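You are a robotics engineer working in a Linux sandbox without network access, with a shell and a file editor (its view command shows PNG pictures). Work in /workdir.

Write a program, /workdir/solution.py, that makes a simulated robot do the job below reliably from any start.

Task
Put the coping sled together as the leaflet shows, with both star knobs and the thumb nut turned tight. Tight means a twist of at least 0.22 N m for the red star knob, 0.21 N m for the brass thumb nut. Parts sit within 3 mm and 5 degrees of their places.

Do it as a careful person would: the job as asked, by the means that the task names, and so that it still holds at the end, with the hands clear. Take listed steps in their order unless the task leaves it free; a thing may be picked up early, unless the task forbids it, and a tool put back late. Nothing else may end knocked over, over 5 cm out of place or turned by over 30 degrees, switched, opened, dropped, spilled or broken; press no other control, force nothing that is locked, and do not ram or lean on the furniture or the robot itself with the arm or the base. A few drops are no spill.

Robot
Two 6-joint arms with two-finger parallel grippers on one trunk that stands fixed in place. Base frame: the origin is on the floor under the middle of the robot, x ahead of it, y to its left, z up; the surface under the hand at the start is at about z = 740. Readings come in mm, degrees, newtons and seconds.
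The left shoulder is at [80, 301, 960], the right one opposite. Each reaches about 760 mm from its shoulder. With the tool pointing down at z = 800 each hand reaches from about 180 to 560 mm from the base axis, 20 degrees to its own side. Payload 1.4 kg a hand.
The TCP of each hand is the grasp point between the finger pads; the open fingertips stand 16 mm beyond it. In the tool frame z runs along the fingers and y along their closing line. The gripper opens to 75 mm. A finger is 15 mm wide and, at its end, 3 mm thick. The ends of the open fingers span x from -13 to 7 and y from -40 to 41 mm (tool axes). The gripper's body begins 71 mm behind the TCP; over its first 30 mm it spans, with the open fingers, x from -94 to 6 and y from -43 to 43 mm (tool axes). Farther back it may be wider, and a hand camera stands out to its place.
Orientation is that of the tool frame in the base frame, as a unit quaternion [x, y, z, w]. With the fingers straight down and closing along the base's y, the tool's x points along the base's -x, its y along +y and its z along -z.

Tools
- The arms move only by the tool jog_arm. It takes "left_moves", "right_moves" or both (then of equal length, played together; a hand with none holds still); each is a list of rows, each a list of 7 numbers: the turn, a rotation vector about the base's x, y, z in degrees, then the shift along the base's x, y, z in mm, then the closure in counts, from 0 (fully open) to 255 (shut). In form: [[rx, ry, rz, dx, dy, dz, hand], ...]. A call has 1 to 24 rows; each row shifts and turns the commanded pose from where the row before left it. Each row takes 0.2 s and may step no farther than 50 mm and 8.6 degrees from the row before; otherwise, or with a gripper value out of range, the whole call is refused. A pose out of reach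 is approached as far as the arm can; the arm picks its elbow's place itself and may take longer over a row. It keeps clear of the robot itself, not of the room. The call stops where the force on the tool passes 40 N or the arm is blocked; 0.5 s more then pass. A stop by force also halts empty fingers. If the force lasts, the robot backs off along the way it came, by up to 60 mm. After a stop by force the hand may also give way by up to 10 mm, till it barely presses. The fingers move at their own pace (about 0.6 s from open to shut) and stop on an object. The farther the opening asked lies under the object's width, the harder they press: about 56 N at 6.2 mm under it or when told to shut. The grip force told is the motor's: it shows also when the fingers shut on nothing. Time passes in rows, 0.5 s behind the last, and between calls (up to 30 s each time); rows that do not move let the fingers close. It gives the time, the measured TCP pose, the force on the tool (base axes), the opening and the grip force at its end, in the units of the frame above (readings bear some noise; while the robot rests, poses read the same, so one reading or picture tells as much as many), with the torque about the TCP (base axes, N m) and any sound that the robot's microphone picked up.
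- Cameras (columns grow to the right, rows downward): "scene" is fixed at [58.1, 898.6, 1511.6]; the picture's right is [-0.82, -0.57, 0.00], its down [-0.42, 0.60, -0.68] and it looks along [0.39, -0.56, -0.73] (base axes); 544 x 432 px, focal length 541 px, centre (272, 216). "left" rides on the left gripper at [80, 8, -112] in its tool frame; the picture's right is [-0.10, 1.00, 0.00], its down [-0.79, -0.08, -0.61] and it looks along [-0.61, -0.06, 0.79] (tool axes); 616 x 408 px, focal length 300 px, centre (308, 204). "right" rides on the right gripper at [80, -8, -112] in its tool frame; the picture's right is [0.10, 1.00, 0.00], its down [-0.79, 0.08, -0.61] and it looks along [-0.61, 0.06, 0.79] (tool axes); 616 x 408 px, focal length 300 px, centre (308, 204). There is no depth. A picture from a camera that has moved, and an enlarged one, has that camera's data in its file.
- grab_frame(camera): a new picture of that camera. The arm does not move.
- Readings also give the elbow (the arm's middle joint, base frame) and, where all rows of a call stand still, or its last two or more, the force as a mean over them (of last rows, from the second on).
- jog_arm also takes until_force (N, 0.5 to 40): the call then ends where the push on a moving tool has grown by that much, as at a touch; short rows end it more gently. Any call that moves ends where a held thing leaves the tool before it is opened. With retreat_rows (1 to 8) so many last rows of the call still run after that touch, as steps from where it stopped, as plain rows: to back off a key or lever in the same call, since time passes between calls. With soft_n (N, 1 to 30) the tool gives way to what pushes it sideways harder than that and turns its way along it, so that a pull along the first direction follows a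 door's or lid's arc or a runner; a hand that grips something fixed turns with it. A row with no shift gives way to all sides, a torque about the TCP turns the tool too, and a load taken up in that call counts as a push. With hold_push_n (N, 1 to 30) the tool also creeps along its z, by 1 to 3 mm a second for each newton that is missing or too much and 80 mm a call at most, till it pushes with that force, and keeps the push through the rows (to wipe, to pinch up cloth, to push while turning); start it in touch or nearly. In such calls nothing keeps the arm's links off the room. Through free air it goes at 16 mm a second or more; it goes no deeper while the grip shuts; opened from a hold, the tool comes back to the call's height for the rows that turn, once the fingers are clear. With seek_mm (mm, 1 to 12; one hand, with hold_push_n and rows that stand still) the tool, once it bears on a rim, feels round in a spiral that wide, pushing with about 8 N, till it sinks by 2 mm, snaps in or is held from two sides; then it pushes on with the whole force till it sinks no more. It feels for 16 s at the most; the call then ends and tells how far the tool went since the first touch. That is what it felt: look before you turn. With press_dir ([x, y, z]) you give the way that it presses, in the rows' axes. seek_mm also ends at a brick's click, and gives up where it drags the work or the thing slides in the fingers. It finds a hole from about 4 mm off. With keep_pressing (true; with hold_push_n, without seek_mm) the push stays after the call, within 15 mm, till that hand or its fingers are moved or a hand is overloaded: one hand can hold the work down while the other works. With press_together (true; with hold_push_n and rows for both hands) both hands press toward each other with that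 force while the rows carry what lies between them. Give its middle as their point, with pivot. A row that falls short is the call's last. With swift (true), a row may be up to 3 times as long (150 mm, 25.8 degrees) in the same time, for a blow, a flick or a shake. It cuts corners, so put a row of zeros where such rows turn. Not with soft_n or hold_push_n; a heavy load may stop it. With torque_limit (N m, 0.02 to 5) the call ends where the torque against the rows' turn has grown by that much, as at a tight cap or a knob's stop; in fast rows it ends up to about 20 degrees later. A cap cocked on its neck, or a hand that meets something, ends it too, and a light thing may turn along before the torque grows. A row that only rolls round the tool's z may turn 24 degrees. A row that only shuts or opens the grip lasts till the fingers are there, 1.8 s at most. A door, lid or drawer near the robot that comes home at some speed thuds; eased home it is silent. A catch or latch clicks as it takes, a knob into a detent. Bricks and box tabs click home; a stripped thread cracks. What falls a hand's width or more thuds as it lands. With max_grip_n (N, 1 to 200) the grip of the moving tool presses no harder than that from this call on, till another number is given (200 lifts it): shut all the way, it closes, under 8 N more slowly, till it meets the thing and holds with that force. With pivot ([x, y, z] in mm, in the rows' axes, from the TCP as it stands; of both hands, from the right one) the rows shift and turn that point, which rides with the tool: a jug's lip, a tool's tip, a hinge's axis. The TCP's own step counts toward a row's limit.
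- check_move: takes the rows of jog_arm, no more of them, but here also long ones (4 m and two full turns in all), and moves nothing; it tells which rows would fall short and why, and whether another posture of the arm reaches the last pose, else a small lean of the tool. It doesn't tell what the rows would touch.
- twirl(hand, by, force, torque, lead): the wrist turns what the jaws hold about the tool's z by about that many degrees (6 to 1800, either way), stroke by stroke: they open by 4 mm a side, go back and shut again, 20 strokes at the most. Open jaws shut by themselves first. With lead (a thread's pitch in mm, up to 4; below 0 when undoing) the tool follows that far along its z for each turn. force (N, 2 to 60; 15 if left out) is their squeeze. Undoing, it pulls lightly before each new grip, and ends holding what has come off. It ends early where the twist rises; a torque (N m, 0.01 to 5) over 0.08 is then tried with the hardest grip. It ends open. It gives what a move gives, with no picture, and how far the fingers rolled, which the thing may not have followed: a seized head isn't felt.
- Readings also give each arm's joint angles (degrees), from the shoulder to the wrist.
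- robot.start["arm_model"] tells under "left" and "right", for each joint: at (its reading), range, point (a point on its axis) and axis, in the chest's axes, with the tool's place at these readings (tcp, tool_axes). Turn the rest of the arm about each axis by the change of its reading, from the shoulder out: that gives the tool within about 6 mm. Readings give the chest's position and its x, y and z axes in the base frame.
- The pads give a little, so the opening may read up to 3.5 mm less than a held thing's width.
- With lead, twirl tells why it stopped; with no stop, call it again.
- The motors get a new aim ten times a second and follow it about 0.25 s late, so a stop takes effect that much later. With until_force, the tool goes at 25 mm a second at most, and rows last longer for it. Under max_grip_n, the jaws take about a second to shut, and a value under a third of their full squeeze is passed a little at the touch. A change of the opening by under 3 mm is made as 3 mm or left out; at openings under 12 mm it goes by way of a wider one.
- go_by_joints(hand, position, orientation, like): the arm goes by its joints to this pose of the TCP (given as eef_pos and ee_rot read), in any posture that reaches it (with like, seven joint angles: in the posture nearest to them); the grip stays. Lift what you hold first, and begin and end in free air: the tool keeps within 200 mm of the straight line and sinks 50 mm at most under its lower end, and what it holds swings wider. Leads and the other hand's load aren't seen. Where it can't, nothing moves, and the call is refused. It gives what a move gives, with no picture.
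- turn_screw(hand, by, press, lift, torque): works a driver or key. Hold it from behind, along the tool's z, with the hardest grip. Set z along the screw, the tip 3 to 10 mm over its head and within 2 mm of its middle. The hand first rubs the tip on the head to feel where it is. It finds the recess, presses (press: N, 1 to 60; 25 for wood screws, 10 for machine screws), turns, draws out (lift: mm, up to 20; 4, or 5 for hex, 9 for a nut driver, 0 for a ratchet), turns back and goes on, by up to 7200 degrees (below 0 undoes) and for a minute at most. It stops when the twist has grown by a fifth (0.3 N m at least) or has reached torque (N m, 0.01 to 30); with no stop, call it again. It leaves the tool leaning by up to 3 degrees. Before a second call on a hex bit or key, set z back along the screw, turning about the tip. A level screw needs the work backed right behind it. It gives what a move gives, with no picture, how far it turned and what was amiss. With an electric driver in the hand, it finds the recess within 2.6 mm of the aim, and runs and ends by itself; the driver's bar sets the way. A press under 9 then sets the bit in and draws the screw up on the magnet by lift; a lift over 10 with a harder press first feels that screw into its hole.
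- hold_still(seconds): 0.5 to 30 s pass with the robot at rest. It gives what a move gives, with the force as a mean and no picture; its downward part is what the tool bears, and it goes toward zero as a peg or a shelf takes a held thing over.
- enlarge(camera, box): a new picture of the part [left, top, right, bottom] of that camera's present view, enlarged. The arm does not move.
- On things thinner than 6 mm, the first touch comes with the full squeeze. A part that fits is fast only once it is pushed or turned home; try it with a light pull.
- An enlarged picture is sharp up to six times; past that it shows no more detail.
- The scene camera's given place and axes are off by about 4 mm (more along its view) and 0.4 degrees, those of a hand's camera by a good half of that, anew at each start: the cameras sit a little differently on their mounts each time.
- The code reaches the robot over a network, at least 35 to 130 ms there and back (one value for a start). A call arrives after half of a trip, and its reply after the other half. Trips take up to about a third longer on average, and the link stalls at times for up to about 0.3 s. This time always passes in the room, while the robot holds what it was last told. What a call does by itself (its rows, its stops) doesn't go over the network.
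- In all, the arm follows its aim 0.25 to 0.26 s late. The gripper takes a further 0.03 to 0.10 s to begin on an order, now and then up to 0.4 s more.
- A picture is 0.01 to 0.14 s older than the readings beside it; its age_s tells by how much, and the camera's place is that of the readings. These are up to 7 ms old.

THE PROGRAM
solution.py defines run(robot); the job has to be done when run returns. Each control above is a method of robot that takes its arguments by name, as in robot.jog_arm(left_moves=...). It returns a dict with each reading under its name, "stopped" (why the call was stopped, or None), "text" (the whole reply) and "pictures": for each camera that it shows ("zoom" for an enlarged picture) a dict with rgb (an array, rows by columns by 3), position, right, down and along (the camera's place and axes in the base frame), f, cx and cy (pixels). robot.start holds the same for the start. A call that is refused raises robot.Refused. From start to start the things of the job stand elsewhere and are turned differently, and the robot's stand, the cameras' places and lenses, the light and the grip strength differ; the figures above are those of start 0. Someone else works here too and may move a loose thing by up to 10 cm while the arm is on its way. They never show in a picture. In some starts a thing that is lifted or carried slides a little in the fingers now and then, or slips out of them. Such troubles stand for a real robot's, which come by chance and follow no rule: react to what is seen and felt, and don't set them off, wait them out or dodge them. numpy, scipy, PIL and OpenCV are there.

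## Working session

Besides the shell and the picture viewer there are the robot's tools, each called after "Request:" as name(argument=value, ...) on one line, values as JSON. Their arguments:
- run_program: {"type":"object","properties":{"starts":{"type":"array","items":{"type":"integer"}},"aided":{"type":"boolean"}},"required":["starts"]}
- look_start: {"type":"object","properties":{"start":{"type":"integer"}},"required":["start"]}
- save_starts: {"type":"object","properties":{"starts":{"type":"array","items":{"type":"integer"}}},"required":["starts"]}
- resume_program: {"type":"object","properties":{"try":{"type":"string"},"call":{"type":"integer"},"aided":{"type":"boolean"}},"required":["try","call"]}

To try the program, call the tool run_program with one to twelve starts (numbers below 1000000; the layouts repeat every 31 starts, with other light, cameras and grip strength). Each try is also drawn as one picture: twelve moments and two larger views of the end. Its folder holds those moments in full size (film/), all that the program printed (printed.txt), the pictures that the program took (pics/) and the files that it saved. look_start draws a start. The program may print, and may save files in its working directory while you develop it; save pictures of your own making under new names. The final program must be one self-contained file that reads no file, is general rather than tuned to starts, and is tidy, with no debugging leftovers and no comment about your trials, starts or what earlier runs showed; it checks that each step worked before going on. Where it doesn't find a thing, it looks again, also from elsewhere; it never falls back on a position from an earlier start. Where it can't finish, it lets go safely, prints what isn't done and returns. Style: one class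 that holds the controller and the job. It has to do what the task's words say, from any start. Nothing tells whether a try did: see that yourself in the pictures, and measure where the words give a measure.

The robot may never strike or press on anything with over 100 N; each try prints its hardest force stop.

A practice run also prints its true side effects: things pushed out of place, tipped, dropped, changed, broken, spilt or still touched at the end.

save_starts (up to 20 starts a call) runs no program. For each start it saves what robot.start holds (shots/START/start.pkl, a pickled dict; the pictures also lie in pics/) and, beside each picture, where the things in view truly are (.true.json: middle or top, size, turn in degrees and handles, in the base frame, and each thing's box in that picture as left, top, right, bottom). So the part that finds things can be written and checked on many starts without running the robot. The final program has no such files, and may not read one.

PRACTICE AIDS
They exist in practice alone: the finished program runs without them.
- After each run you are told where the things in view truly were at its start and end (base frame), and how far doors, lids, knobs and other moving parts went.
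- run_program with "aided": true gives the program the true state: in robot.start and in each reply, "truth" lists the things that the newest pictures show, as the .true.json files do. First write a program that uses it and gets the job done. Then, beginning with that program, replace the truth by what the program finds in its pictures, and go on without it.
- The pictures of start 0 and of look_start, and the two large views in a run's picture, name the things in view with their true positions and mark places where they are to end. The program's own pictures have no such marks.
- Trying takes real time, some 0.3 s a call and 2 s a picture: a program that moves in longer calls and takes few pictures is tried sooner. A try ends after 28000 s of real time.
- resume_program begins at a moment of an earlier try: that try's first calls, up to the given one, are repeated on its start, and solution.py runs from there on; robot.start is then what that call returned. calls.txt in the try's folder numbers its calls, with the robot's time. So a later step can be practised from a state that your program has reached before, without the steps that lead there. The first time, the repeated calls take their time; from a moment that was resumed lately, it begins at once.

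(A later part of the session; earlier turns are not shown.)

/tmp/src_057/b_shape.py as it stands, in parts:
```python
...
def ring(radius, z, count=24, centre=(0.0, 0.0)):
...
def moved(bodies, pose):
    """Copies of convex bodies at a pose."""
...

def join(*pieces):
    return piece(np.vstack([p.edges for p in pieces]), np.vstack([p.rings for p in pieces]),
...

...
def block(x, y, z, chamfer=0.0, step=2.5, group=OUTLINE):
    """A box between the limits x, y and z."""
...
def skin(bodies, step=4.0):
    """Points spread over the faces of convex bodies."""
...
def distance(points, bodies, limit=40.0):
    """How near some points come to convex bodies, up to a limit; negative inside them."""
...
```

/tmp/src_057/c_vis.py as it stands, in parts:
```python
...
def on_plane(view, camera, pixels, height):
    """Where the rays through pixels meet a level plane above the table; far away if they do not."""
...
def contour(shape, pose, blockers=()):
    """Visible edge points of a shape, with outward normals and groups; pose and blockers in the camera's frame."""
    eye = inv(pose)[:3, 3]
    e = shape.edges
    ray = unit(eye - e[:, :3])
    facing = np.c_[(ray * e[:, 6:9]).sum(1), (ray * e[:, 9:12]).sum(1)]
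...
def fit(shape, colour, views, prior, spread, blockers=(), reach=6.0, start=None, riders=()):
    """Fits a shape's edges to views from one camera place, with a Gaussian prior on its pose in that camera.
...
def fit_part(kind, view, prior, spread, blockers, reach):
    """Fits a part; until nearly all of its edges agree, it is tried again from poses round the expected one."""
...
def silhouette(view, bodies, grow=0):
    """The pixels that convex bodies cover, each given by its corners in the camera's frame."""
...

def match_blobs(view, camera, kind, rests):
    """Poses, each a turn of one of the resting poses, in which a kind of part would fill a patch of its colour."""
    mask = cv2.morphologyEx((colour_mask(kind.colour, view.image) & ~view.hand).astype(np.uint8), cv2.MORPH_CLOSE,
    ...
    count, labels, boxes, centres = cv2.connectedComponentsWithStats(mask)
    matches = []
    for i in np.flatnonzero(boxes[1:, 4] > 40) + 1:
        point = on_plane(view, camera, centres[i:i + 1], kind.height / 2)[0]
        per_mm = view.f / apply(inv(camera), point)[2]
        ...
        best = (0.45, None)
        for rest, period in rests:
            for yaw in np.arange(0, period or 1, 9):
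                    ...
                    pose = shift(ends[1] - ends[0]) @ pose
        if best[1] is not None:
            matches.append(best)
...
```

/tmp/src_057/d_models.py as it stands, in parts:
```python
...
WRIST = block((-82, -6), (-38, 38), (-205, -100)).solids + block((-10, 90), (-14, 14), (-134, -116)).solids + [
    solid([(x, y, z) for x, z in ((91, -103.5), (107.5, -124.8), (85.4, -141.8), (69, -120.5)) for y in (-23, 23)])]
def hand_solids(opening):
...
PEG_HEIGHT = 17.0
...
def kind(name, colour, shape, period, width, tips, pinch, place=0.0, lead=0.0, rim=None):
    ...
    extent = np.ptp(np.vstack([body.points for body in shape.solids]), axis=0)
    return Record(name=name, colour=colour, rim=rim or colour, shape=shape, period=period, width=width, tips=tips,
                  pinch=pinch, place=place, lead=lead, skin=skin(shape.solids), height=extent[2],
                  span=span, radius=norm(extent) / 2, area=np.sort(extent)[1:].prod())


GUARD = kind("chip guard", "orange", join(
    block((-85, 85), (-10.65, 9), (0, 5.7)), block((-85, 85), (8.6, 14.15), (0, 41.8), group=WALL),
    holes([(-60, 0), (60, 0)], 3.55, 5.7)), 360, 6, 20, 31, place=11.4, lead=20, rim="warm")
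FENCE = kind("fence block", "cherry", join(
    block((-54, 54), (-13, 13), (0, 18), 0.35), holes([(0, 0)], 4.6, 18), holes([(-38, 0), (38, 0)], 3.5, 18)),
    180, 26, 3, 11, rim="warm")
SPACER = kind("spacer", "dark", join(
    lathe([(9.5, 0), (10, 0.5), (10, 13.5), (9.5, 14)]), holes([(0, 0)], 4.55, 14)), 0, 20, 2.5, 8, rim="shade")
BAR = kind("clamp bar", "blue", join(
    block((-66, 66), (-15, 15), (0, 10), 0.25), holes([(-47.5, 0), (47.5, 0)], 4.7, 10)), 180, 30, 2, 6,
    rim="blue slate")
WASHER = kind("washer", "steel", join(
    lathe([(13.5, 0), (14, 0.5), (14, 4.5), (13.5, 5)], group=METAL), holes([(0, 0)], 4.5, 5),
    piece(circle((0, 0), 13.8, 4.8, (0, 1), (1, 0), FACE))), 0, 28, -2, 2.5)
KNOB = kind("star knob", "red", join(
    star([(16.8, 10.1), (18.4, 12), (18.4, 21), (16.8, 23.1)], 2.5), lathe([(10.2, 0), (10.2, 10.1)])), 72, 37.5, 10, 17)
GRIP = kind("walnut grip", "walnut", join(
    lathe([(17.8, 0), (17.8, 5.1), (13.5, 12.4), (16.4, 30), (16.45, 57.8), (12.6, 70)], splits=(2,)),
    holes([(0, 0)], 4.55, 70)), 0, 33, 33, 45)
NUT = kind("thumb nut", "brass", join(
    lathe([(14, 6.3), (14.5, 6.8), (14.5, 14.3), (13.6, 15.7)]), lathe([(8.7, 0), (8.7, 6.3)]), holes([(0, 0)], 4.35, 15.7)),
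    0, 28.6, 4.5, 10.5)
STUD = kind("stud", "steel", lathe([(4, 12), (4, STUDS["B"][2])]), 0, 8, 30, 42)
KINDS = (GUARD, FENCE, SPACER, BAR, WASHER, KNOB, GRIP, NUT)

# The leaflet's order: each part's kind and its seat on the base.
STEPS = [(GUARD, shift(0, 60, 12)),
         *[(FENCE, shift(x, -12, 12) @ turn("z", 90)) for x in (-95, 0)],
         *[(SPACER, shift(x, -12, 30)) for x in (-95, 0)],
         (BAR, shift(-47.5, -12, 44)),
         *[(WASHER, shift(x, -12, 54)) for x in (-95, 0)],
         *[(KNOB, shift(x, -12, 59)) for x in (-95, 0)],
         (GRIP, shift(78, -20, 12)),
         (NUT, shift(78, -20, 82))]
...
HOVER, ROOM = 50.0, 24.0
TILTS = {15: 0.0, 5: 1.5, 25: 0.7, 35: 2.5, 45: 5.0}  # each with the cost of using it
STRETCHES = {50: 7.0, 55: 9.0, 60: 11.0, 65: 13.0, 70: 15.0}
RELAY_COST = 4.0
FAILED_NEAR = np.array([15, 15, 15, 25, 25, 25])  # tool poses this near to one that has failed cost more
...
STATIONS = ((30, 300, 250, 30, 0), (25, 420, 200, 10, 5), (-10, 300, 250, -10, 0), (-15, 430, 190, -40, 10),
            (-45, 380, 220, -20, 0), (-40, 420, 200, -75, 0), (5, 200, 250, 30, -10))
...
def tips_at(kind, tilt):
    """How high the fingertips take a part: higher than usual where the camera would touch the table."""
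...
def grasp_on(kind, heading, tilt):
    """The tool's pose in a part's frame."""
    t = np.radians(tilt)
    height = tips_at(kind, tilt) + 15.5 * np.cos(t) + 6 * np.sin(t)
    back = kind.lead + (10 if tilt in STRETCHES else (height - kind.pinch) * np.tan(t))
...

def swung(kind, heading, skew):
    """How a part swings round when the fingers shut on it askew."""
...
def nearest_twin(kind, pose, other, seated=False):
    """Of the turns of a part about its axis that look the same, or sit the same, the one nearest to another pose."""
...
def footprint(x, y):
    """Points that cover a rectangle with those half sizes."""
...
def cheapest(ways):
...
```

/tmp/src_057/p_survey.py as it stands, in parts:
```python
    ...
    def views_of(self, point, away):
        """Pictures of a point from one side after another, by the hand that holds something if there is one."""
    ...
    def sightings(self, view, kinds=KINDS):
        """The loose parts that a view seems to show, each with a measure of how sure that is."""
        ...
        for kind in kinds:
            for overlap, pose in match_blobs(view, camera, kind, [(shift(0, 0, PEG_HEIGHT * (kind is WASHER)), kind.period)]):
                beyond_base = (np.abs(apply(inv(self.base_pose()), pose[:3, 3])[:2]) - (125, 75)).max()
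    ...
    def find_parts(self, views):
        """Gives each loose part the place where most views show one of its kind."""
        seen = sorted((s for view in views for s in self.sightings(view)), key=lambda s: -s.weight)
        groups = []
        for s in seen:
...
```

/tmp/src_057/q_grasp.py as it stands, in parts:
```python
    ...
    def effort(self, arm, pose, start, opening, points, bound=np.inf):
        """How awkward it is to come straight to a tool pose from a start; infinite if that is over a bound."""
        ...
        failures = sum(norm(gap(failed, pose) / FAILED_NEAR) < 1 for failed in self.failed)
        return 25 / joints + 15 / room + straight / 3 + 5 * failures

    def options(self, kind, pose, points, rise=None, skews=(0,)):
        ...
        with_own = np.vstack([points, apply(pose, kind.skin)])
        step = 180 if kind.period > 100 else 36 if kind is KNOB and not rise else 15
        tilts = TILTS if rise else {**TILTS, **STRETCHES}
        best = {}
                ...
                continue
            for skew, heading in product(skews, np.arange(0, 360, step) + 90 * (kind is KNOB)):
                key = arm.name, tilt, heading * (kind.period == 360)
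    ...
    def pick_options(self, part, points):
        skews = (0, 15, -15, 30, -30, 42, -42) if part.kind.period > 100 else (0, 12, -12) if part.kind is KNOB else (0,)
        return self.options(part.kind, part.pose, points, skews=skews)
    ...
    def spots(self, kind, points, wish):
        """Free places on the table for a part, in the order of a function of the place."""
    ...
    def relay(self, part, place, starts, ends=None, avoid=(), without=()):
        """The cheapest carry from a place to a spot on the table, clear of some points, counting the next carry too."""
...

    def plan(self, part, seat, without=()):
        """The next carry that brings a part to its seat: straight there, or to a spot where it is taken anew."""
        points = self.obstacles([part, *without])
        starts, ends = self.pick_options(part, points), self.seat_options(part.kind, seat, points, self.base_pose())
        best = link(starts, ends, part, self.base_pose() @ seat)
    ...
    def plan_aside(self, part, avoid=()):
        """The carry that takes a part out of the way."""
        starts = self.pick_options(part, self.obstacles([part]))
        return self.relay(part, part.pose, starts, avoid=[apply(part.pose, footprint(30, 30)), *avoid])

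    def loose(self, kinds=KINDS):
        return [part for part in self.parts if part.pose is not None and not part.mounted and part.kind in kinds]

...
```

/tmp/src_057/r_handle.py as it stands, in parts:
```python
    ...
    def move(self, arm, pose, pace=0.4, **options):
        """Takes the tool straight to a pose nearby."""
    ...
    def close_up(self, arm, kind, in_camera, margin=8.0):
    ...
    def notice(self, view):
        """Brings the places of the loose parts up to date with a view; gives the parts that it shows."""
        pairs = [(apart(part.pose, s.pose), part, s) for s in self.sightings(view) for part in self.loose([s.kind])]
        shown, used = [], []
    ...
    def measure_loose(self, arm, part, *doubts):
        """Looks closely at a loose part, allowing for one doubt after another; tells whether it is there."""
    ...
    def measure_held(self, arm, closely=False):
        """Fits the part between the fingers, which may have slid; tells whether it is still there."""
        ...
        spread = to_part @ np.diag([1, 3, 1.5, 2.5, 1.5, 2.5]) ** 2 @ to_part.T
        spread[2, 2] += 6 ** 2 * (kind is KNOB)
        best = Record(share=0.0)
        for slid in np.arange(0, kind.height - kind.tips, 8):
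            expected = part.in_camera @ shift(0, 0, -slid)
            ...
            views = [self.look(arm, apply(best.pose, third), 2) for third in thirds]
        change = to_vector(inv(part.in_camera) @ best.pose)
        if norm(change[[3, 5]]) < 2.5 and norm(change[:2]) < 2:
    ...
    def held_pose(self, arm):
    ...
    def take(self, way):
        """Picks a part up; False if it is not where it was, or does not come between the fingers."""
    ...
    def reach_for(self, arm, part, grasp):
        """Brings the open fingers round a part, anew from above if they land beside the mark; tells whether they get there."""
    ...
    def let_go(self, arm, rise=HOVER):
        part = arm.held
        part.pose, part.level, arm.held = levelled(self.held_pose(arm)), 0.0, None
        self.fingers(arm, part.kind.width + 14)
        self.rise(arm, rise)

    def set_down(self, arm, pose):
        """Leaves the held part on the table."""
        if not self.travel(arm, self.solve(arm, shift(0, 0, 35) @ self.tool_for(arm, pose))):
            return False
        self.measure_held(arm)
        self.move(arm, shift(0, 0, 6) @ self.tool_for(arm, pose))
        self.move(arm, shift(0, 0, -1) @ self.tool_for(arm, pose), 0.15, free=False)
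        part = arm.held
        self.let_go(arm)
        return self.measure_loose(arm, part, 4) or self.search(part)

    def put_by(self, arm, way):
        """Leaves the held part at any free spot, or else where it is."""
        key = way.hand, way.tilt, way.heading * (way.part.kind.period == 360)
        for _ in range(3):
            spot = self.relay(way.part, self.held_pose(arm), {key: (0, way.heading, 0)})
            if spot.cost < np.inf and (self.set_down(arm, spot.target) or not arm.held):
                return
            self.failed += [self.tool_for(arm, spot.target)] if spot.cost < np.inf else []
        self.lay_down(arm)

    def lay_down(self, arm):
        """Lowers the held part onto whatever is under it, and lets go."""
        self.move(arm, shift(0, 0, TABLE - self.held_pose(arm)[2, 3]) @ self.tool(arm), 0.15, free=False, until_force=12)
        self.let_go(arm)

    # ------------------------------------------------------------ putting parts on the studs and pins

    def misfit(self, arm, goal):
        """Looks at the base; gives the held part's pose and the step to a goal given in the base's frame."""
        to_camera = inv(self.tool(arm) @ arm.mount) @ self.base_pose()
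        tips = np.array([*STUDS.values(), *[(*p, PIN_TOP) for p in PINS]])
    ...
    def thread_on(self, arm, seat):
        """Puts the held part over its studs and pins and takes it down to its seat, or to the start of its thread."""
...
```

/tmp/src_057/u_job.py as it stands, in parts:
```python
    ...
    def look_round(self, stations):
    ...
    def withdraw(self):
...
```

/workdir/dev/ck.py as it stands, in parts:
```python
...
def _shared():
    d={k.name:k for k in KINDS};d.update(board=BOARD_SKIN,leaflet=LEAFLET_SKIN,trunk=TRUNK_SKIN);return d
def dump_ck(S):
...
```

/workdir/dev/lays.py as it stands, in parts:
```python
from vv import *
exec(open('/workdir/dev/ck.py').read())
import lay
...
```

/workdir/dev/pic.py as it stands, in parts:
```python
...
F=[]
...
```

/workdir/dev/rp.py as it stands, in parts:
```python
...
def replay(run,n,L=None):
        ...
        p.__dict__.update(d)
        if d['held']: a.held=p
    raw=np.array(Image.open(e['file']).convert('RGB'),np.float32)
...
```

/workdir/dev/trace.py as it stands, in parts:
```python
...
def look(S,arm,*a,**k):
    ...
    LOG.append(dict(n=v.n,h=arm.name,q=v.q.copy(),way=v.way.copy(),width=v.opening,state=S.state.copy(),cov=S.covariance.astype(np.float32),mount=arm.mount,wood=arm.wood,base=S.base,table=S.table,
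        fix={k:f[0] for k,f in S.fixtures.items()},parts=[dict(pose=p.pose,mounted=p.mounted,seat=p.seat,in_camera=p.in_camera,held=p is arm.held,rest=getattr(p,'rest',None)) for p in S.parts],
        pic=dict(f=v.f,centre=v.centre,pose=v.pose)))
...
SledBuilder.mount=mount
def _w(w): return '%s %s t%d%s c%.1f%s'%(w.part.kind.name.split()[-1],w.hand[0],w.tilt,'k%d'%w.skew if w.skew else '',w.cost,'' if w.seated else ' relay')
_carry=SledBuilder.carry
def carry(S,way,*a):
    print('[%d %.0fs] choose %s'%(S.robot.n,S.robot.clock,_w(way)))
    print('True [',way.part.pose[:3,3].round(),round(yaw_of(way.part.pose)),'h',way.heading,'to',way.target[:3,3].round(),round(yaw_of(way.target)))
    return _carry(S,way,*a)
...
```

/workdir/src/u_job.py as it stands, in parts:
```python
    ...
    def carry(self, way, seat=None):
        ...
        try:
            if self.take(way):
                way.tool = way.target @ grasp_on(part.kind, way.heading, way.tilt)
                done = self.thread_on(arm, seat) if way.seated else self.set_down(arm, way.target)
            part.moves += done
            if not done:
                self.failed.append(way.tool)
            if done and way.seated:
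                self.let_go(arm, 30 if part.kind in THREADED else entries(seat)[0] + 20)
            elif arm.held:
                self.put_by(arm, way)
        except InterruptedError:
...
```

```bash
cd /workdir; python3 - <<'E'
import glob,re,collections,numpy as np
D=collections.defaultdict(list)
for f in glob.glob('runs/05[1-7]_*/log.txt')+glob.glob('runs/04[3-5]_*/log.txt'):
    k=None
    for l in open(f):
        m=re.search(r'\] choose (\w+)',l)
        if m:k=m[1]
        m=re.search(r'\[(\d+) .*measure_held (\w+) w ([\d.]+) sh ([\d.]+)/([\d.]+) n (\d+) d \[(.*)\]',l)
        if m: D[k].append((float(m[4]),float(m[5]),m[2],f.split('/')[1],m[1],m[3],m[7]))
for k,v in D.items():
    a=np.array([x[:2] for x in v]);print(k,len(v),'share',np.percentile(a[:,0],[1,5,25,50]).round(2),'ends',np.percentile(a[:,1],[1,5,25,50]).round(2))
    for x in sorted(v,key=lambda x:x[0]+x[1])[:4]: print('    ',x)
E
```

```text
guard 262 share [0.47 0.91 1.   1.  ] ends [0.61 0.87 0.98 1.  ]
     (0.15, 0.32, 'False', '045_start105', '73', '5.3', ' 0.9  4.7 -2.4 -0.2  2.5 -2.1')
     (0.45, 0.73, 'False', '057_start169', '360', '5.1', ' 1.9  5.3 -0.2 -3.4  1.9  6. ')
     (0.5, 0.71, 'False', '057_start169', '353', '5.1', ' 3.6  0.4 -0.7 -2.1  3.6  5.3')
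     (0.95, 0.31, 'True', '057_start169', '68', '4.8', ' 0.1  0.1 -0.1 -0.7  0.1  0.4')
block 377 share [0.88 0.96 1.   1.  ] ends [0.93 0.96 0.99 1.  ]
     (0.04, 0.17, 'False', '057_start165', '240', '25.1', '-0.8 -1.3 -0.8 -1.1  2.5  1.5')
     (0.06, 0.21, 'False', '057_start165', '237', '25.1', ' 0.5  3.  -2.  -4.9  2.2  5.9')
     (0.86, 0.94, 'True', '057_start49', '101', '25.1', ' 0.  -0.1 -0.1 -0.  -0.   0.1')
     (0.86, 0.96, 'True', '045_start77', '143', '25.0', '-0.   0.1 -0.  -0.  -0.   0. ')
spacer 384 share [0.96 1.   1.   1.  ] ends [0.93 1.   1.   1.  ]
     (0.95, 0.9, 'True', '057_start166', '284', '18.5', ' 0.2 -0.4 -0.  -0.2 -0.1  0.1')
     (1.0, 0.88, 'True', '045_start94', '222', '18.8', '-0.   0.   0.  -0.1  0.1  0.1')
     (0.93, 0.98, 'True', '043_start73', '266', '17.9', '-0.   0.1  0.   0.   0.  -0. ')
     (1.0, 0.92, 'True', '057_start165', '349', '18.5', '-0.1  0.   0.  -0.   0.1  0.1')
bar 176 share [0.92 0.95 0.99 1.  ] ends [0.82 0.85 0.94 0.99]
     (0.96, 0.79, 'True', '051_start128', '329', '29.1', ' 0.  -0.2  0.   0.1 -0.1  0.1')
     (0.94, 0.83, 'True', '057_start49', '270', '29.1', ' 0.   0.2 -0.  -0.1  0.1  0.1')
     (0.93, 0.85, 'True', '043_start74', '312', '29.0', ' 0.  -0.2 -0.1 -0.2  0.1 -0.1')
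     (0.97, 0.81, 'True', '045_start67', '296', '29.0', ' 0.   0.  -0.  -0.   0.  -0.1')
washer 391 share [0.87 0.93 1.   1.  ] ends [0.9  0.95 0.98 1.  ]
     (0.0, 0.0, 'False', '051_start128', '360', '26.5', '-0.  0.  0. -0.  0.  0.')
     (0.0, 0.0, 'False', '051_start128', '361', '26.5', '-0.  0.  0.  0.  0.  0.')
     (0.1, 0.12, 'False', '045_start101', '294', '25.5', ' 1.5  2.3 -0.1 -0.8  0.4 -0.6')
     (0.83, 0.93, 'True', '045_start97', '353', '25.8', '-0.  -0.   0.  -0.2 -0.1  0.1')
knob 431 share [0.8  0.88 0.92 0.96] ends [0.8  0.83 0.9  0.95]
     (0.74, 0.63, 'True', '057_start50', '916', '36.4', '-0.1  0.  -0.   0.7  1.3  1.6')
     (0.77, 0.83, 'True', '055_start19', '710', '36.1', '-0.6  0.1 -0.8 -1.   1.2  0.5')
     (0.8, 0.8, 'True', '045_start77', '603', '36.5', ' 0.2 -0.  -0.1 -0.1  0.2  0.1')
     (0.88, 0.75, 'True', '051_start133', '853', '36.4', '-0.   0.  -0.   0.   0.1  0.1')
grip 219 share [0.88 0.9  0.94 0.95] ends [0.87 0.89 0.93 0.95]
     (0.88, 0.87, 'True', '045_start71', '966', '31.1', ' 0.1 -0.2 -0.   0.   0.1 -0. ')
     (0.85, 0.9, 'False', '043_start40', '933', '0.0', '-0.2 -0.3  0.  -6.1 -2.2  1.7')
     (0.89, 0.87, 'True', '057_start161', '963', '31.4', ' 0.2  0.1 -0.  -0.   0.  -0.1')
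     (0.9, 0.86, 'True', '055_start164', '945', '30.8', ' 0.  -0.4  0.   0.3  0.  -0.1')
nut 182 share [0.82 0.85 0.89 0.92] ends [0.73 0.88 0.91 0.95]
     (0.72, 0.54, 'True', '045_start62', '842', '27.2', '-0.2  0.2  0.   0.8  0.6 -0. ')
     (0.79, 0.74, 'True', '045_start62', '844', '27.2', '-0.  -0.1  0.   0.1 -0.  -0. ')
     (0.85, 0.7, 'True', '045_start62', '846', '27.0', ' 0.2 -0.1 -0.  -0.6 -0.7  0.1')
     (0.83, 0.83, 'True', '057_start165', '1085', '27.7', '-0.1  0.1  0.  -0.  -0.1  0.1')
None 4 share [0.96 0.96 0.98 0.99] ends [0.8  0.82 0.94 1.  ]
     (0.98, 0.79, 'True', '056_start16', '69', '5.2', ' 0.1 -0.1  0.1  0.   0.  -0. ')
     (0.96, 0.99, 'True', '056_start16', '64', '5.2', ' 0.3  0.6 -0.3  0.6  0.8 -0.1')
     (1.0, 1.0, 'True', '052_start136', '72', '5.3', '-0.2 -0.   0.8  0.5 -2.4 -0.2')
     (1.0, 1.0, 'True', '052_start136', '77', '5.3', ' 0.1 -0.1 -0.1  0.2 -0.  -0.2')
```

```bash
cd /workdir; dev/py dev/pic.py 4 0.7 045_start105:71,73 057_start169:351,358 057_start165:234,236,238 051_start128:359,360 045_start101:294 045_start62:842 057_start50:916
```

```text
(no output)
```

View /tmp/m.png

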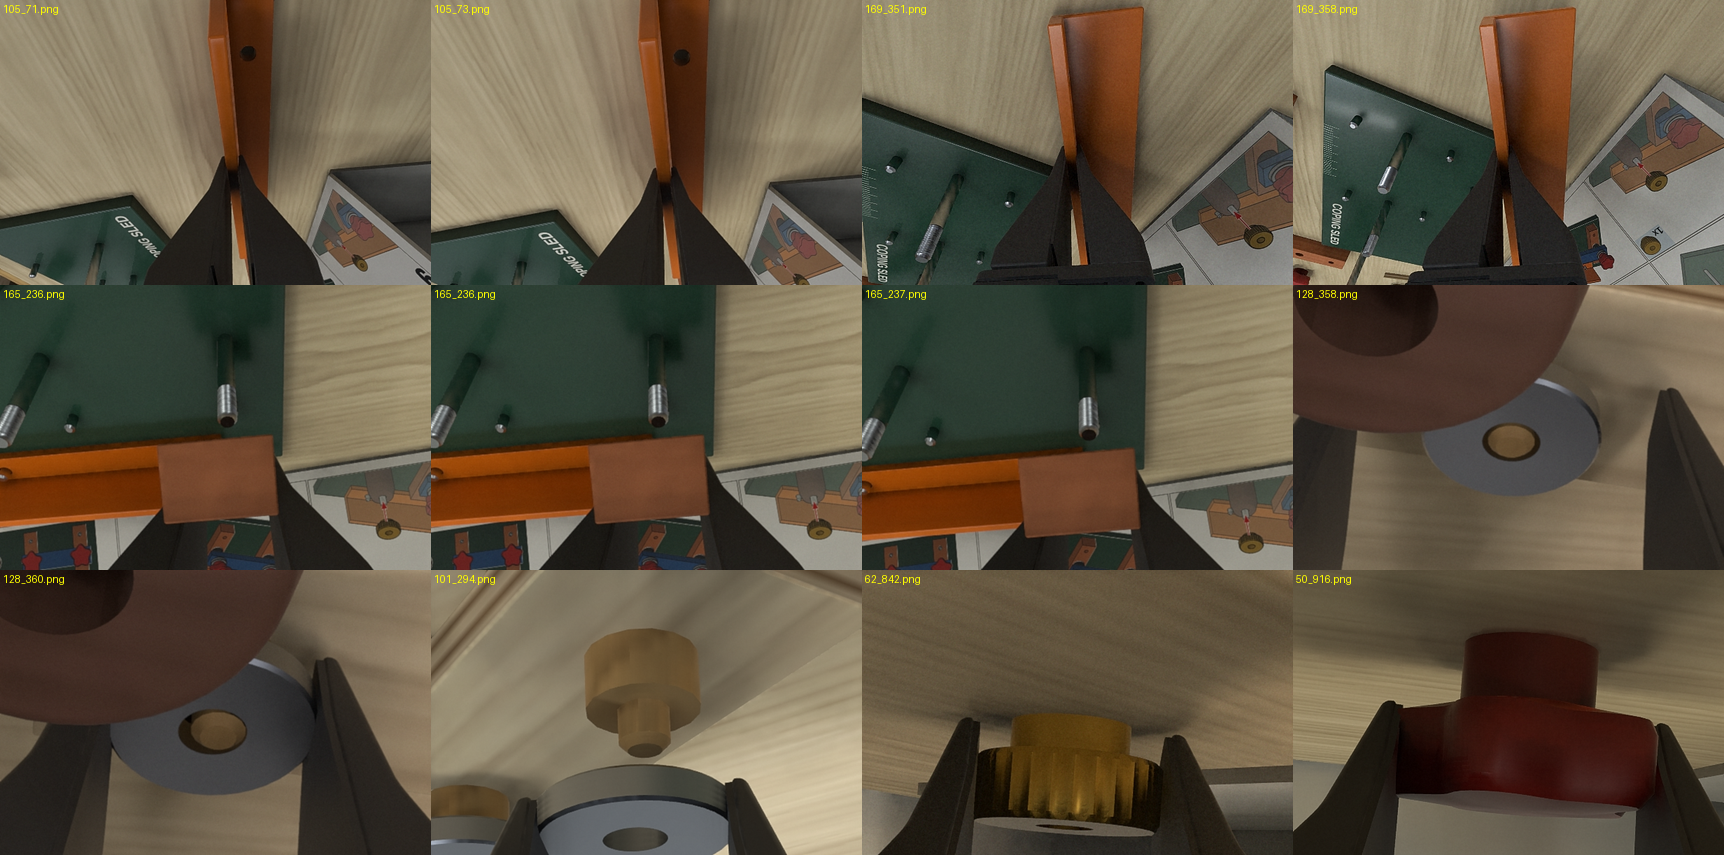

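```bash
cd /workdir; cat dev/ed.py; cat dev/build.py; cat dev/t22.py; cat dev/p3.py | head -60
```

```text
def sub(p,a,b,n=1):
    p='/workdir/'+p;s=open(p).read();assert a in s,(p,a);open(p,'w').write(s.replace(a,b) if n==0 else s.replace(a,b,n))
def cut(p,a,b,new):
    p='/workdir/'+p;s=open(p).read();i=s.index(a);j=s.index(b,i+1) if b else len(s);open(p,'w').write(s[:i]+new+s[j:])
import sys,glob,pickle,base64
parts=[open(f).read() for f in sorted(glob.glob('/workdir/src/[a-z]_*.py'))]
s=''.join(parts)
open('/workdir/dev/core.py','w').write(s)
for f in sys.argv[1:]:
    if ':' in f:
        run,n=f.split(':');h=open(f'/workdir/runs/{run}/ck.pkl','rb');b=None
        while 1:
            try: e=pickle.load(h)
            except EOFError: break
            if e[0]==int(n): b=e[2]
        s+='\n\nCKN=%s\nCK=%r\n'%(n,base64.b64encode(b))
    else: s+='\n\n'+open(f).read()
open('/workdir/solution.py','w').write(s)
import traceback
def _loud(name):
    f=getattr(SledBuilder,name)
    def g(S):
        try: return f(S)
        except Exception: say(traceback.format_exc());raise
    setattr(SledBuilder,name,g)
_loud('assemble');_loud('withdraw')
def run(robot):
    if 'CK' in globals():
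        S=resumed(robot);S.read(S.robot.hold_still(seconds=.5));S.steps=STEPS[sum(p.mounted for p in S.parts):]
        for arm in S.arms.values(): S.take_over(arm)
        while S.steps and S.mount(*S.steps[0]): S.steps.pop(0)
        S.withdraw()
    else:
        S=SledBuilder(Spy(robot));S.build()
    say('mounted',sum(p.mounted for p in S.parts),'left',len(S.steps),'cpu',round(_time.process_time()))
from p2 import *
import glob
best={}
for d in sorted(glob.glob('/workdir/runs/04[35]_*')+glob.glob('/workdir/runs/051_*')):
    best[int(d.split('start')[1])%31]=d.split('/')[-1]
for k in sorted(best)[int(sys.argv[1])::2]:
    n=pickle.load(open(f'/workdir/runs/{best[k]}/ck.pkl','rb'))[0]
    S=getck(best[k],n)
    if len(sys.argv)>2: shake(S,int(sys.argv[2])+k)
    t=time.time();b=S.state[:3].round();r=virtual(S);print(k,b,'%.0fs'%(time.time()-t),r,flush=True)
```

```bash
cd /workdir; cat > /tmp/e1.py <<'E'
from ed import *
# shapes in another frame
sub('src/b_shape.py','''def join(*pieces):''','''def laid(shape, frame):
    """A shape that stands at a pose in its new frame."""
    return Record(**{**vars(shape), "solids": moved(shape.solids, frame)}, whole=shape, frame=frame)


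def join(*pieces):''')
sub('src/c_vis.py','''    eye = inv(pose)[:3, 3]
    e = shape.edges
''','''    if hasattr(shape, "whole"):
        points, normals, groups = contour(shape.whole, pose @ shape.frame, blockers)
        return apply(shape.frame, points), normals @ shape.frame[:3, :3].T, groups
    eye, e = inv(pose)[:3, 3], shape.edges
''')
sub('src/c_vis.py','''def match_blobs(view, camera, kind, rests):
    """Poses, each a turn of one of the resting poses, in which a kind of part would fill a patch of its colour."""''',
'''def match_blobs(view, camera, kind, level):
    """Poses at a level over the table in which a kind of part would fill a patch of its colour, each with its overlap."""''')
cut('src/c_vis.py','''        for rest, period in rests:''','''        if best[1] is not None:''','''        for yaw in np.arange(0, kind.period or 1, 9):
            pose = on_table(*point[:2], yaw, level)
            for _ in range(3):
                cover = silhouette(crop, [apply(inv(camera) @ pose, body.points) for body in kind.shape.solids])
                seen = cover & shown
                if not (seen & blob).any():
                    break
                overlap = (seen & blob).sum() / (seen | blob).sum() * min(1, 1.6 * seen.sum() / cover.sum())
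                best = max(best, (overlap, pose), key=lambda match: match[0])
                ends = on_plane(crop, camera, np.array([pixels[seen].mean(0), pixels[blob].mean(0)]), middle)
                pose = shift(ends[1] - ends[0]) @ pose
''')
sub('src/c_vis.py','''    matches = []
    for i in np.flatnonzero(boxes[1:, 4] > 40) + 1:
        point = on_plane(view, camera, centres[i:i + 1], kind.height / 2)[0]''','''    matches, middle = [], level + kind.height / 2
    for i in np.flatnonzero(boxes[1:, 4] > 40) + 1:
        point = on_plane(view, camera, centres[i:i + 1], middle)[0]''')
sub('src/p_survey.py','''match_blobs(view, camera, kind, [(shift(0, 0, PEG_HEIGHT * (kind is WASHER)), kind.period)])''','''match_blobs(view, camera, kind, PEG_HEIGHT * (kind is WASHER))''')
# kinds
sub('src/d_models.py','''    return Record(name=name, colour=colour, rim=rim or colour, shape=shape, period=period, width=width, tips=tips,
                  pinch=pinch, place=place, lead=lead, skin=skin(shape.solids), height=extent[2],
                  span=span, radius=norm(extent) / 2, area=np.sort(extent)[1:].prod())
''','''    sort = Record(name=name, colour=colour, rim=rim or colour, shape=shape, period=period, width=width, tips=tips,
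                  pinch=pinch, place=place, lead=lead, skin=skin(shape.solids), height=extent[2], span=span,
                  radius=norm(extent) / 2, area=np.sort(extent)[1:].prod(), frame=np.eye(4), tipped=False)
    sort.upright, sort.rests = sort, [sort]
    return sort


def add_rest(upright, rotation, period, width=None, touch=None):
    """Adds a way in which a part lies when it has tipped over, as a kind of its own; the fingers touch it at that point."""
    touch = apply(rotation, touch or (0, 0, upright.pinch))
    frame = shift(-touch[0], -touch[1], -apply(rotation, upright.skin)[:, 2].min()) @ rotation
    pinch = max(touch[2] + frame[2, 3], 8)
    rest = kind(upright.name, upright.colour, laid(upright.shape, frame), period, width or upright.width,
                max(pinch - 9, 1.5), pinch, lead=upright.lead, rim=upright.rim)
    rest.upright, rest.frame, rest.span, rest.tipped = upright, frame, upright.span, True
    upright.rests.append(rest)
''')
sub('src/d_models.py','''KINDS = (GUARD, FENCE, SPACER, BAR, WASHER, KNOB, GRIP, NUT)
''','''KINDS = (GUARD, FENCE, SPACER, BAR, WASHER, KNOB, GRIP, NUT)
add_rest(GUARD, turn("x", -90), 360, touch=(0, -4, 2.85))
add_rest(FENCE, turn("x", 90), 180, 18, (0, 4, 9))
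add_rest(BAR, turn("x", 90), 180, 10, (0, 6, 5))
add_rest(SPACER, turn("y", 90), 180, touch=(0, 0, 7))
add_rest(GRIP, turn("y", 91.5), 360)
for sort, slant in ((KNOB, 58), (NUT, 50)):
    for angle in (slant, 90, 180):
        add_rest(sort, turn("y", angle) @ turn("z", 36), sort.period if angle == 180 else 360)
''')
sub('src/d_models.py','''RELAY_COST = 4.0''','''BACK_TILTS = {-5: 2.0, -15: 3.0, -25: 5.0}
RELAY_COST = 4.0''')
sub('src/d_models.py','''    height = tips_at(kind, tilt) + 15.5 * np.cos(t) + 6 * np.sin(t)''','''    height = tips_at(kind, tilt) + 15.5 * np.cos(t) + 6 * abs(np.sin(t))''')
sub('src/d_models.py','''def swung(kind, heading, skew):''','''def releases(kind, hold):
    """The tool's poses over a spot from which to let go of a part that has that pose in the tool, the best first.

    The cost is for how far the part leans then, and for how far it falls.
    """
    hand, ways = np.vstack([body.points for body in hand_solids(kind.width) + WRIST]), []
    for tilt in range(-45, 66, 5):
        tool = tool_pose((0, 0, 0), 0, tilt)
        pose = tool @ hold
        lean = lean_of(pose if kind.span else pose @ kind.frame)
        standing = -apply(pose, kind.skin)[:, 2].min()
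        height = max(standing, (6.0 * (norm(hand, axis=1) > 45) - apply(tool, hand)[:, 2]).max())
        ways.append(Record(cost=lean / 3 + (height - standing) / 1.5,
                           tool=turn("z", -yaw_of(pose)) @ shift(*-pose[:2, 3], height) @ tool))
    return sorted(ways, key=lambda way: way.cost)


def swung(kind, heading, skew):''')
# planning
sub('src/q_grasp.py','''        return 25 / joints + 15 / room + straight / 3 + 5 * failures''','''        return 25 / joints + 15 / room + straight ** 2 / 15 + 5 * failures''')
sub('src/q_grasp.py','''        step = 180 if kind.period > 100 else 36 if kind is KNOB and not rise else 15
        tilts = TILTS if rise else {**TILTS, **STRETCHES}''','''        step = 180 if kind.period > 100 else 36 if kind.period and not rise else 15
        tilts = TILTS if rise else {**TILTS, **STRETCHES, **(BACK_TILTS if kind.tipped else {})}''')
sub('src/q_grasp.py','''np.arange(0, 360, step) + 90 * (kind is KNOB)):''','''np.arange(0, 360, step) + 90 * (0 < kind.period < 100)):''')
sub('src/q_grasp.py','''        skews = (0, 15, -15, 30, -30, 42, -42) if part.kind.period > 100 else (0, 12, -12) if part.kind is KNOB else (0,)''',
'''        skews = (0, 15, -15, 30, -30, 42, -42) if part.kind.span else (0, 12, -12) if part.kind.period else (0,)''')
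sub('src/q_grasp.py','''not part.mounted and part.kind in kinds]''','''not part.mounted and part.kind.upright in kinds]''')
sub('src/q_grasp.py','''    def plan(self, part, seat, without=()):
        """The next carry that brings a part to its seat: straight there, or to a spot where it is taken anew."""
        points = self.obstacles([part, *without])
''','''    def plan_release(self, arm):
        """The tool's pose at a free spot from which to let go of the held part, as nearly upright as can be; or None."""
        kind, points, place = arm.held.kind, self.obstacles([arm.held]), self.held_pose(arm)[:3, 3]
        ways, best = releases(kind, arm.mount @ arm.held.in_camera), Record(cost=np.inf, tool=None)
        taken = np.vstack([points, apply(self.base_pose(), footprint(145, 95))])

        def wish(cells):
            return np.abs(norm(cells[:, :2] - arm.root[:2, 3], axis=1) - 380) + 0.15 * norm(cells - place, axis=1)

        for count, spot in enumerate(self.spots(kind if kind.span else kind.upright, taken, wish)):
            if count >= (8 if best.cost < ways[0].cost + 10 else 24 if best.cost < np.inf else 100):
                break
            then = self.plan_roll(kind, spot, points).cost if kind.span and kind.tipped else 0
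            for way, yaw in product(ways, range(0, 360, kind.period if kind.span else 20)):
                cost, tool = way.cost + then, spot @ turn("z", yaw) @ way.tool
                if cost < best.cost:
                    cost += self.effort(arm, tool, shift(0, 0, 35) @ tool, kind.width + 14, points, best.cost - cost)
                    best = cheapest([best, Record(cost=cost, tool=tool)])
        return best.tool

    def plan_roll(self, kind, pose, points):
        """The way to roll a long part that lies on its side back up, with the tips of the shut fingers on its top edge."""
        ways = []
        for arm, twin, yaw in product(self.arms.values(), range(0, 360, 360 if kind.period == 360 else 180), range(-75, 76, 25)):
            edge = turn("z", twin) @ shift(0, 3 - kind.width / 2, kind.height)
            lane = moved(block((-90, 90), (-kind.height - 6, 0), (1.5 - kind.height, 0)).solids, pose @ edge)
            start, end = (pose @ edge @ tool_pose((0, y, z + 15.5), yaw - 90) for y, z in ((0, 0), (-28, -16)))
            if distance(points, lane) > 0:
                cost = abs(yaw) / 25 + sum(self.effort(arm, tool, shift(0, 0, HOVER) @ tool, 0, points) for tool in (start, end))
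                ways.append(Record(cost=cost, hand=arm.name, edge=edge, grasp=inv(pose) @ start, tool=start))
        return cheapest(ways)

    def plan_righting(self, part, points):
        """The next step toward standing a tipped part up: a roll where it lies, or a carry to a free spot."""
        kind, ways = part.kind, []
        for (hand, tilt, _), (cost, heading, skew) in self.pick_options(part, points).items():
            cost += RELAY_COST + releases(kind, inv(grasp_on(kind, heading, tilt)))[0].cost + 10 * (kind.span > 0)
            ways.append(Record(cost=cost, hand=hand, tilt=tilt, heading=heading, skew=skew, edge=None))
        if kind.span and not lean_of(part.pose):
            ways.append(self.plan_roll(kind, part.pose, points))
        return Record(**vars(cheapest(ways)), part=part, seated=False, target=part.pose)

    def plan(self, part, seat, without=()):
        """The next carry that brings a part to its seat: straight there, or to a spot where it is taken anew."""
        points = self.obstacles([part, *without])
        if part.kind.tipped:
            return self.plan_righting(part, points)
''')
sub('src/q_grasp.py','''        starts = self.pick_options(part, self.obstacles([part]))
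        return self.relay(part, part.pose, starts, avoid''','''        if part.kind.tipped:
            return self.plan_righting(part, self.obstacles([part]))
        starts = self.pick_options(part, self.obstacles([part]))
        return self.relay(part, part.pose, starts, avoid''')
sub('src/q_grasp.py','''        for arm, twin, yaw in product(self.arms.values(), range(0, 360, 360 if kind.period == 360 else 180), range(-75, 76, 25)):''','''        for arm, twin, yaw in product(self.arms.values(), range(0, 360, kind.period), range(-75, 76, 25)):''')
# handling
sub('src/r_handle.py','''for s in self.sightings(view) for part in self.loose([s.kind])]''','''for s in self.sightings(view)
                 for part in self.loose([s.kind]) if not part.kind.tipped]''')
cut('src/r_handle.py','''        best = Record(share=0.0)
        for slid in''','''        change = to_vector(inv(part.in_camera) @ best.pose)''','''        views = [self.close_up(arm, kind, part.in_camera, 7)]
        blockers = self.blockers(views[0], [part])
        best = fit_part(kind, views[0], part.in_camera, spread, blockers, 5)
        if best.share < 0.75:
            views = [self.close_up(arm, kind, part.in_camera, 30)]
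            for angle, slid in product(range(-48, 49, 12), (0, 8, 16, 24)):
                start = inv(arm.mount) @ shift(0, 0, 9) @ turn("y", angle) @ shift(0, 0, slid - 9) @ arm.mount @ part.in_camera
                found = fit(kind.shape, kind.rim, views, start, spread * 4, blockers, 5)
                found.share = min(found.share, found.ends + 0.15) - abs(angle) / 1000
                best = found if found.share > best.share and found.count > 0.6 * best.count else best
        if best.share < 0.55:
            return False
        if closely and kind.span:
            thirds = np.array_split(kind.skin[np.argsort(kind.skin[:, 0])], 3)
            views = [self.look(arm, apply(best.pose, third), 2) for third in thirds]
''')
sub('src/r_handle.py','''        spread[2, 2] += 6 ** 2 * (kind is KNOB)''','''        spread[2, 2] += 6 ** 2 * (0 < kind.period < 100)''')
cut('src/r_handle.py','''        part = arm.held
        self.let_go(arm)
        return self.measure_loose''','''    def lay_down''','''        part = arm.held
        level = not part.kind.tipped and lean_of(pose) < 3 and self.measure_held(arm)
        self.let_go(arm)
        return level and self.measure_loose(arm, part, 4) or self.search(part)

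    def put_by(self, arm):
        """Leaves the held part at any free spot, or else where it is."""
        part = arm.held
        for _ in range(3):
            tool = self.plan_release(arm)
            if tool is None:
                break
            if self.set_down(arm, tool @ arm.mount @ part.in_camera) or not arm.held:
                return
            self.failed.append(tool)
        self.lay_down(arm)
        self.search(part)

    def roll_over(self, way):
        """Presses the fingertips on the top edge of a long part and draws it over; tells whether it is upright then."""
        arm, part = self.arms[way.hand], way.part
        arm.closure, planned = 255, part.pose
        if not self.travel(arm, self.solve(arm, shift(0, 0, HOVER) @ way.tool)):
            return False
        if self.measure_loose(arm, part, 6, 16) and apart(part.pose, planned) < 25:
            part.pose = nearest_twin(part.kind, part.pose, planned)
            if self.reach_for(arm, part, shift(0, 0, 4) @ way.grasp):
                pivot = part.pose @ way.edge @ shift(0, -3, -part.kind.height)
                for angle in (0, 20, 40, 60, 75):
                    touch = apply(pivot @ turn("x", angle), (0, 5, part.kind.height))
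                    tool = shift(touch - apply(pivot, (0, 5, part.kind.height))) @ part.pose @ way.grasp
                    self.move(arm, tool, 0.15, hold=0, free=False, bearing=4)
        self.rise(arm, HOVER)
        return self.search(part) and not part.kind.tipped

''')
sub('src/u_job.py','''        try:
            if self.take(way):
                way.tool = way.target @ grasp_on(part.kind, way.heading, way.tilt)
                done = self.thread_on(arm, seat) if way.seated else self.set_down(arm, way.target)
''','''        try:
            if part.kind.tipped and way.edge is not None:
                done = self.roll_over(way)
            elif self.take(way) and not part.kind.tipped:
                way.tool = way.target @ grasp_on(part.kind, way.heading, way.tilt)
                done = self.thread_on(arm, seat) if way.seated else self.set_down(arm, way.target)
''')
sub('src/u_job.py','self.put_by(arm, way)','self.put_by(arm)')
sub('src/u_job.py','''            if not done:
                part.pose[2, 3] = TABLE
                self.search(part)''','''            if not done:
                self.search(part)''')
sub('dev/ck.py','d={k.name:k for k in KINDS};','d={k.name+("" if r is k else str(i)):r for k in KINDS for i,r in enumerate(k.rests)};')
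sub('dev/trace.py',"rest=getattr(p,'rest',None)","rest=p.kind.upright.rests.index(p.kind)")
sub('dev/trace.py',"w.hand[0],w.tilt,'k%d'%w.skew if w.skew else ''","w.hand[0],getattr(w,'tilt',99),'k%d'%w.skew if getattr(w,'skew',0) else ''")
sub('dev/trace.py',"'h',way.heading,","'h',getattr(way,'heading',None),")
sub('dev/rp.py',"        if d['held']: a.held=p","        p.kind=p.kind.rests[d.get('rest') or 0]\n        if d['held']: a.held=p")
E
dev/py /tmp/e1.py && cat > dev/t26.py <<'E'
# practice set-up: lays parts down tipped over, then takes pictures of them
_rel=releases
def lay(S,part,pick_tilt,rot,fall=0):
    pts=S.obstacles([part]);op=S.pick_options(part,pts)
    if not op: say('no options',part.kind.name);return
    key=min(op,key=lambda k:op[k][0]+abs(k[1]-pick_tilt)/2);c,h,k=op[key]
    way=Record(part=part,hand=key[0],tilt=key[1],heading=h,skew=k);arm=S.arms[key[0]]
    if not S.take(way) and not arm.held: say('take failed',part.kind.name);return
    def rel(kind,hold):
        hand=np.vstack([b.points for b in hand_solids(kind.width)+WRIST]);W=[]
        for t,r in rot:
            tool=turn('x',r)@tool_pose((0,0,0),0,t);pose=tool@hold;st=-apply(pose,kind.skin)[:,2].min()
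            z=max(st+fall,(6.0*(norm(hand,axis=1)>45)-apply(tool,hand)[:,2]).max())
            W.append(Record(cost=len(W)*3,tool=shift(*-pose[:2,3],z)@tool))
        return W
    globals()['releases']=rel;tool=S.plan_release(arm);globals()['releases']=_rel
    pose=tool@arm.mount@part.in_camera
    S.travel(arm,S.solve(arm,shift(0,0,35)@tool));S.move(arm,tool,.2,free=False);S.let_go(arm)
    say(part.kind.name,'t',key[1],'lean %.0f'%lean_of(pose),pose[:3,3].round(),'call',S.robot.n)
    part.pose=on_table(*pose[:2,3])
def shoot(S,part):
    p=part.pose[:3,3].copy()
    for v in S.views_of(p,260):
        S.look(v.arm,apply(inv(S.camera(v)),p+ring(part.kind.radius+15,10,8)),12);say('  shot',part.kind.name,S.robot.n-1,S.robot.n)
def run(robot):
    S=SledBuilder(Spy(robot))
    for arm in S.arms.values(): S.take_over(arm)
    S.look_round(STATIONS);P=S.parts
    for i,t,rot,fall in ((0,15,[(15,-45),(15,45)],0),(1,15,[(15,62),(15,-62)],8),(3,50,[(-30,0),(-25,0)],0),(8,45,[(-25,0),(-20,0)],0),(9,50,[(-45,0),(-40,0)],25),(10,45,[(-25,0),(-15,0)],0),(11,45,[(-25,0),(-20,0)],0)):
        if i==0: rot=None
        try:
            if rot is None:
                # towards the wall
                op=S.pick_options(P[0],S.obstacles([P[0]]));key=min(op,key=lambda k:op[k][0]+abs(k[1]-t)/2);rot=[(key[1],-45 if op[key][1]==0 else 45)]
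            lay(S,P[i],t,rot,fall)
        except Exception as e:
            import traceback;say(traceback.format_exc())
    save_ck(S,'laid');say('ck',S.robot.n)
    for i in (0,1,3,8,9,10,11): shoot(S,P[i])
    S.withdraw()
E
python3 dev/build.py dev/spy.py dev/ck.py dev/trace.py dev/t26.py && python3 -m py_compile solution.py && dev/py -c "
from vv import *
for k in KINDS:
  for r in k.rests[1:]: print(k.name,r.period,r.width,round(r.tips,1),round(r.pinch,1),round(r.height,1),r.span,[(t,h,round(releases(r,inv(grasp_on(r,h,t)))[0].cost,1)) for t in (-25,15,45) for h in (0,180)])
"
```

```text
chip guard 360 6 9.1 18.2 24.8 63.55 [(-25, 0, np.float64(0.0)), (-25, 180, np.float64(0.0)), (15, 0, np.float64(0.0)), (15, 180, np.float64(0.0)), (45, 0, np.float64(0.0)), (45, 180, np.float64(0.0))]
fence block 180 18 8.0 17.0 26.0 41.5 [(-25, 0, np.float64(0.0)), (-25, 180, np.float64(0.0)), (15, 0, np.float64(0.0)), (15, 180, np.float64(0.0)), (45, 0, np.float64(0.0)), (45, 180, np.float64(0.0))]
spacer 180 20 1.5 10.0 20.0 0.0 [(-25, 0, np.float64(5.0)), (-25, 180, np.float64(28.3)), (15, 0, np.float64(18.3)), (15, 180, np.float64(15.0)), (45, 0, np.float64(28.3)), (45, 180, np.float64(5.0))]
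clamp bar 180 10 12.0 21.0 30.0 52.2 [(-25, 0, np.float64(0.0)), (-25, 180, np.float64(0.0)), (15, 0, np.float64(0.0)), (15, 180, np.float64(0.0)), (45, 0, np.float64(0.0)), (45, 180, np.float64(0.0))]
star knob 360 37.5 8.8 17.8 37.7 0.0 [(-25, 0, np.float64(0.7)), (-25, 180, np.float64(16.0)), (15, 0, np.float64(6.0)), (15, 180, np.float64(2.7)), (45, 0, np.float64(16.0)), (45, 180, np.float64(0.7))]
star knob 360 37.5 8.9 17.9 38.8 0.0 [(-25, 0, np.float64(3.3)), (-25, 180, np.float64(26.7)), (15, 0, np.float64(16.7)), (15, 180, np.float64(13.3)), (45, 0, np.float64(26.7)), (45, 180, np.float64(3.3))]
star knob 72 37.5 1.5 8 23.1 0.0 [(-25, 0, np.float64(33.3)), (-25, 180, np.float64(33.3)), (15, 0, np.float64(43.0)), (15, 180, np.float64(43.3)), (45, 0, np.float64(31.7)), (45, 180, np.float64(33.3))]
walnut grip 360 33 7.7 16.7 35.8 0.0 [(-25, 0, np.float64(1.6)), (-25, 180, np.float64(25.5)), (15, 0, np.float64(15.2)), (15, 180, np.float64(10.5)), (45, 0, np.float64(27.2)), (45, 180, np.float64(0.5))]
thumb nut 360 28.6 4.3 13.3 27.0 0.0 [(-25, 0, np.float64(0.0)), (-25, 180, np.float64(14.0)), (15, 0, np.float64(5.0)), (15, 180, np.float64(1.7)), (45, 0, np.float64(15.0)), (45, 180, np.float64(0.0))]
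thumb nut 360 28.6 5.3 14.3 28.6 0.0 [(-25, 0, np.float64(5.0)), (-25, 180, np.float64(26.7)), (15, 0, np.float64(18.3)), (15, 180, np.float64(14.3)), (45, 0, np.float64(28.3)), (45, 180, np.float64(4.9))]
thumb nut 0 28.6 1.5 8 15.7 0.0 [(-25, 0, np.float64(33.9)), (-25, 180, np.float64(33.9)), (15, 0, np.float64(43.3)), (15, 180, np.float64(43.3)), (45, 0, np.float64(33.3)), (45, 180, np.float64(33.3))]
```

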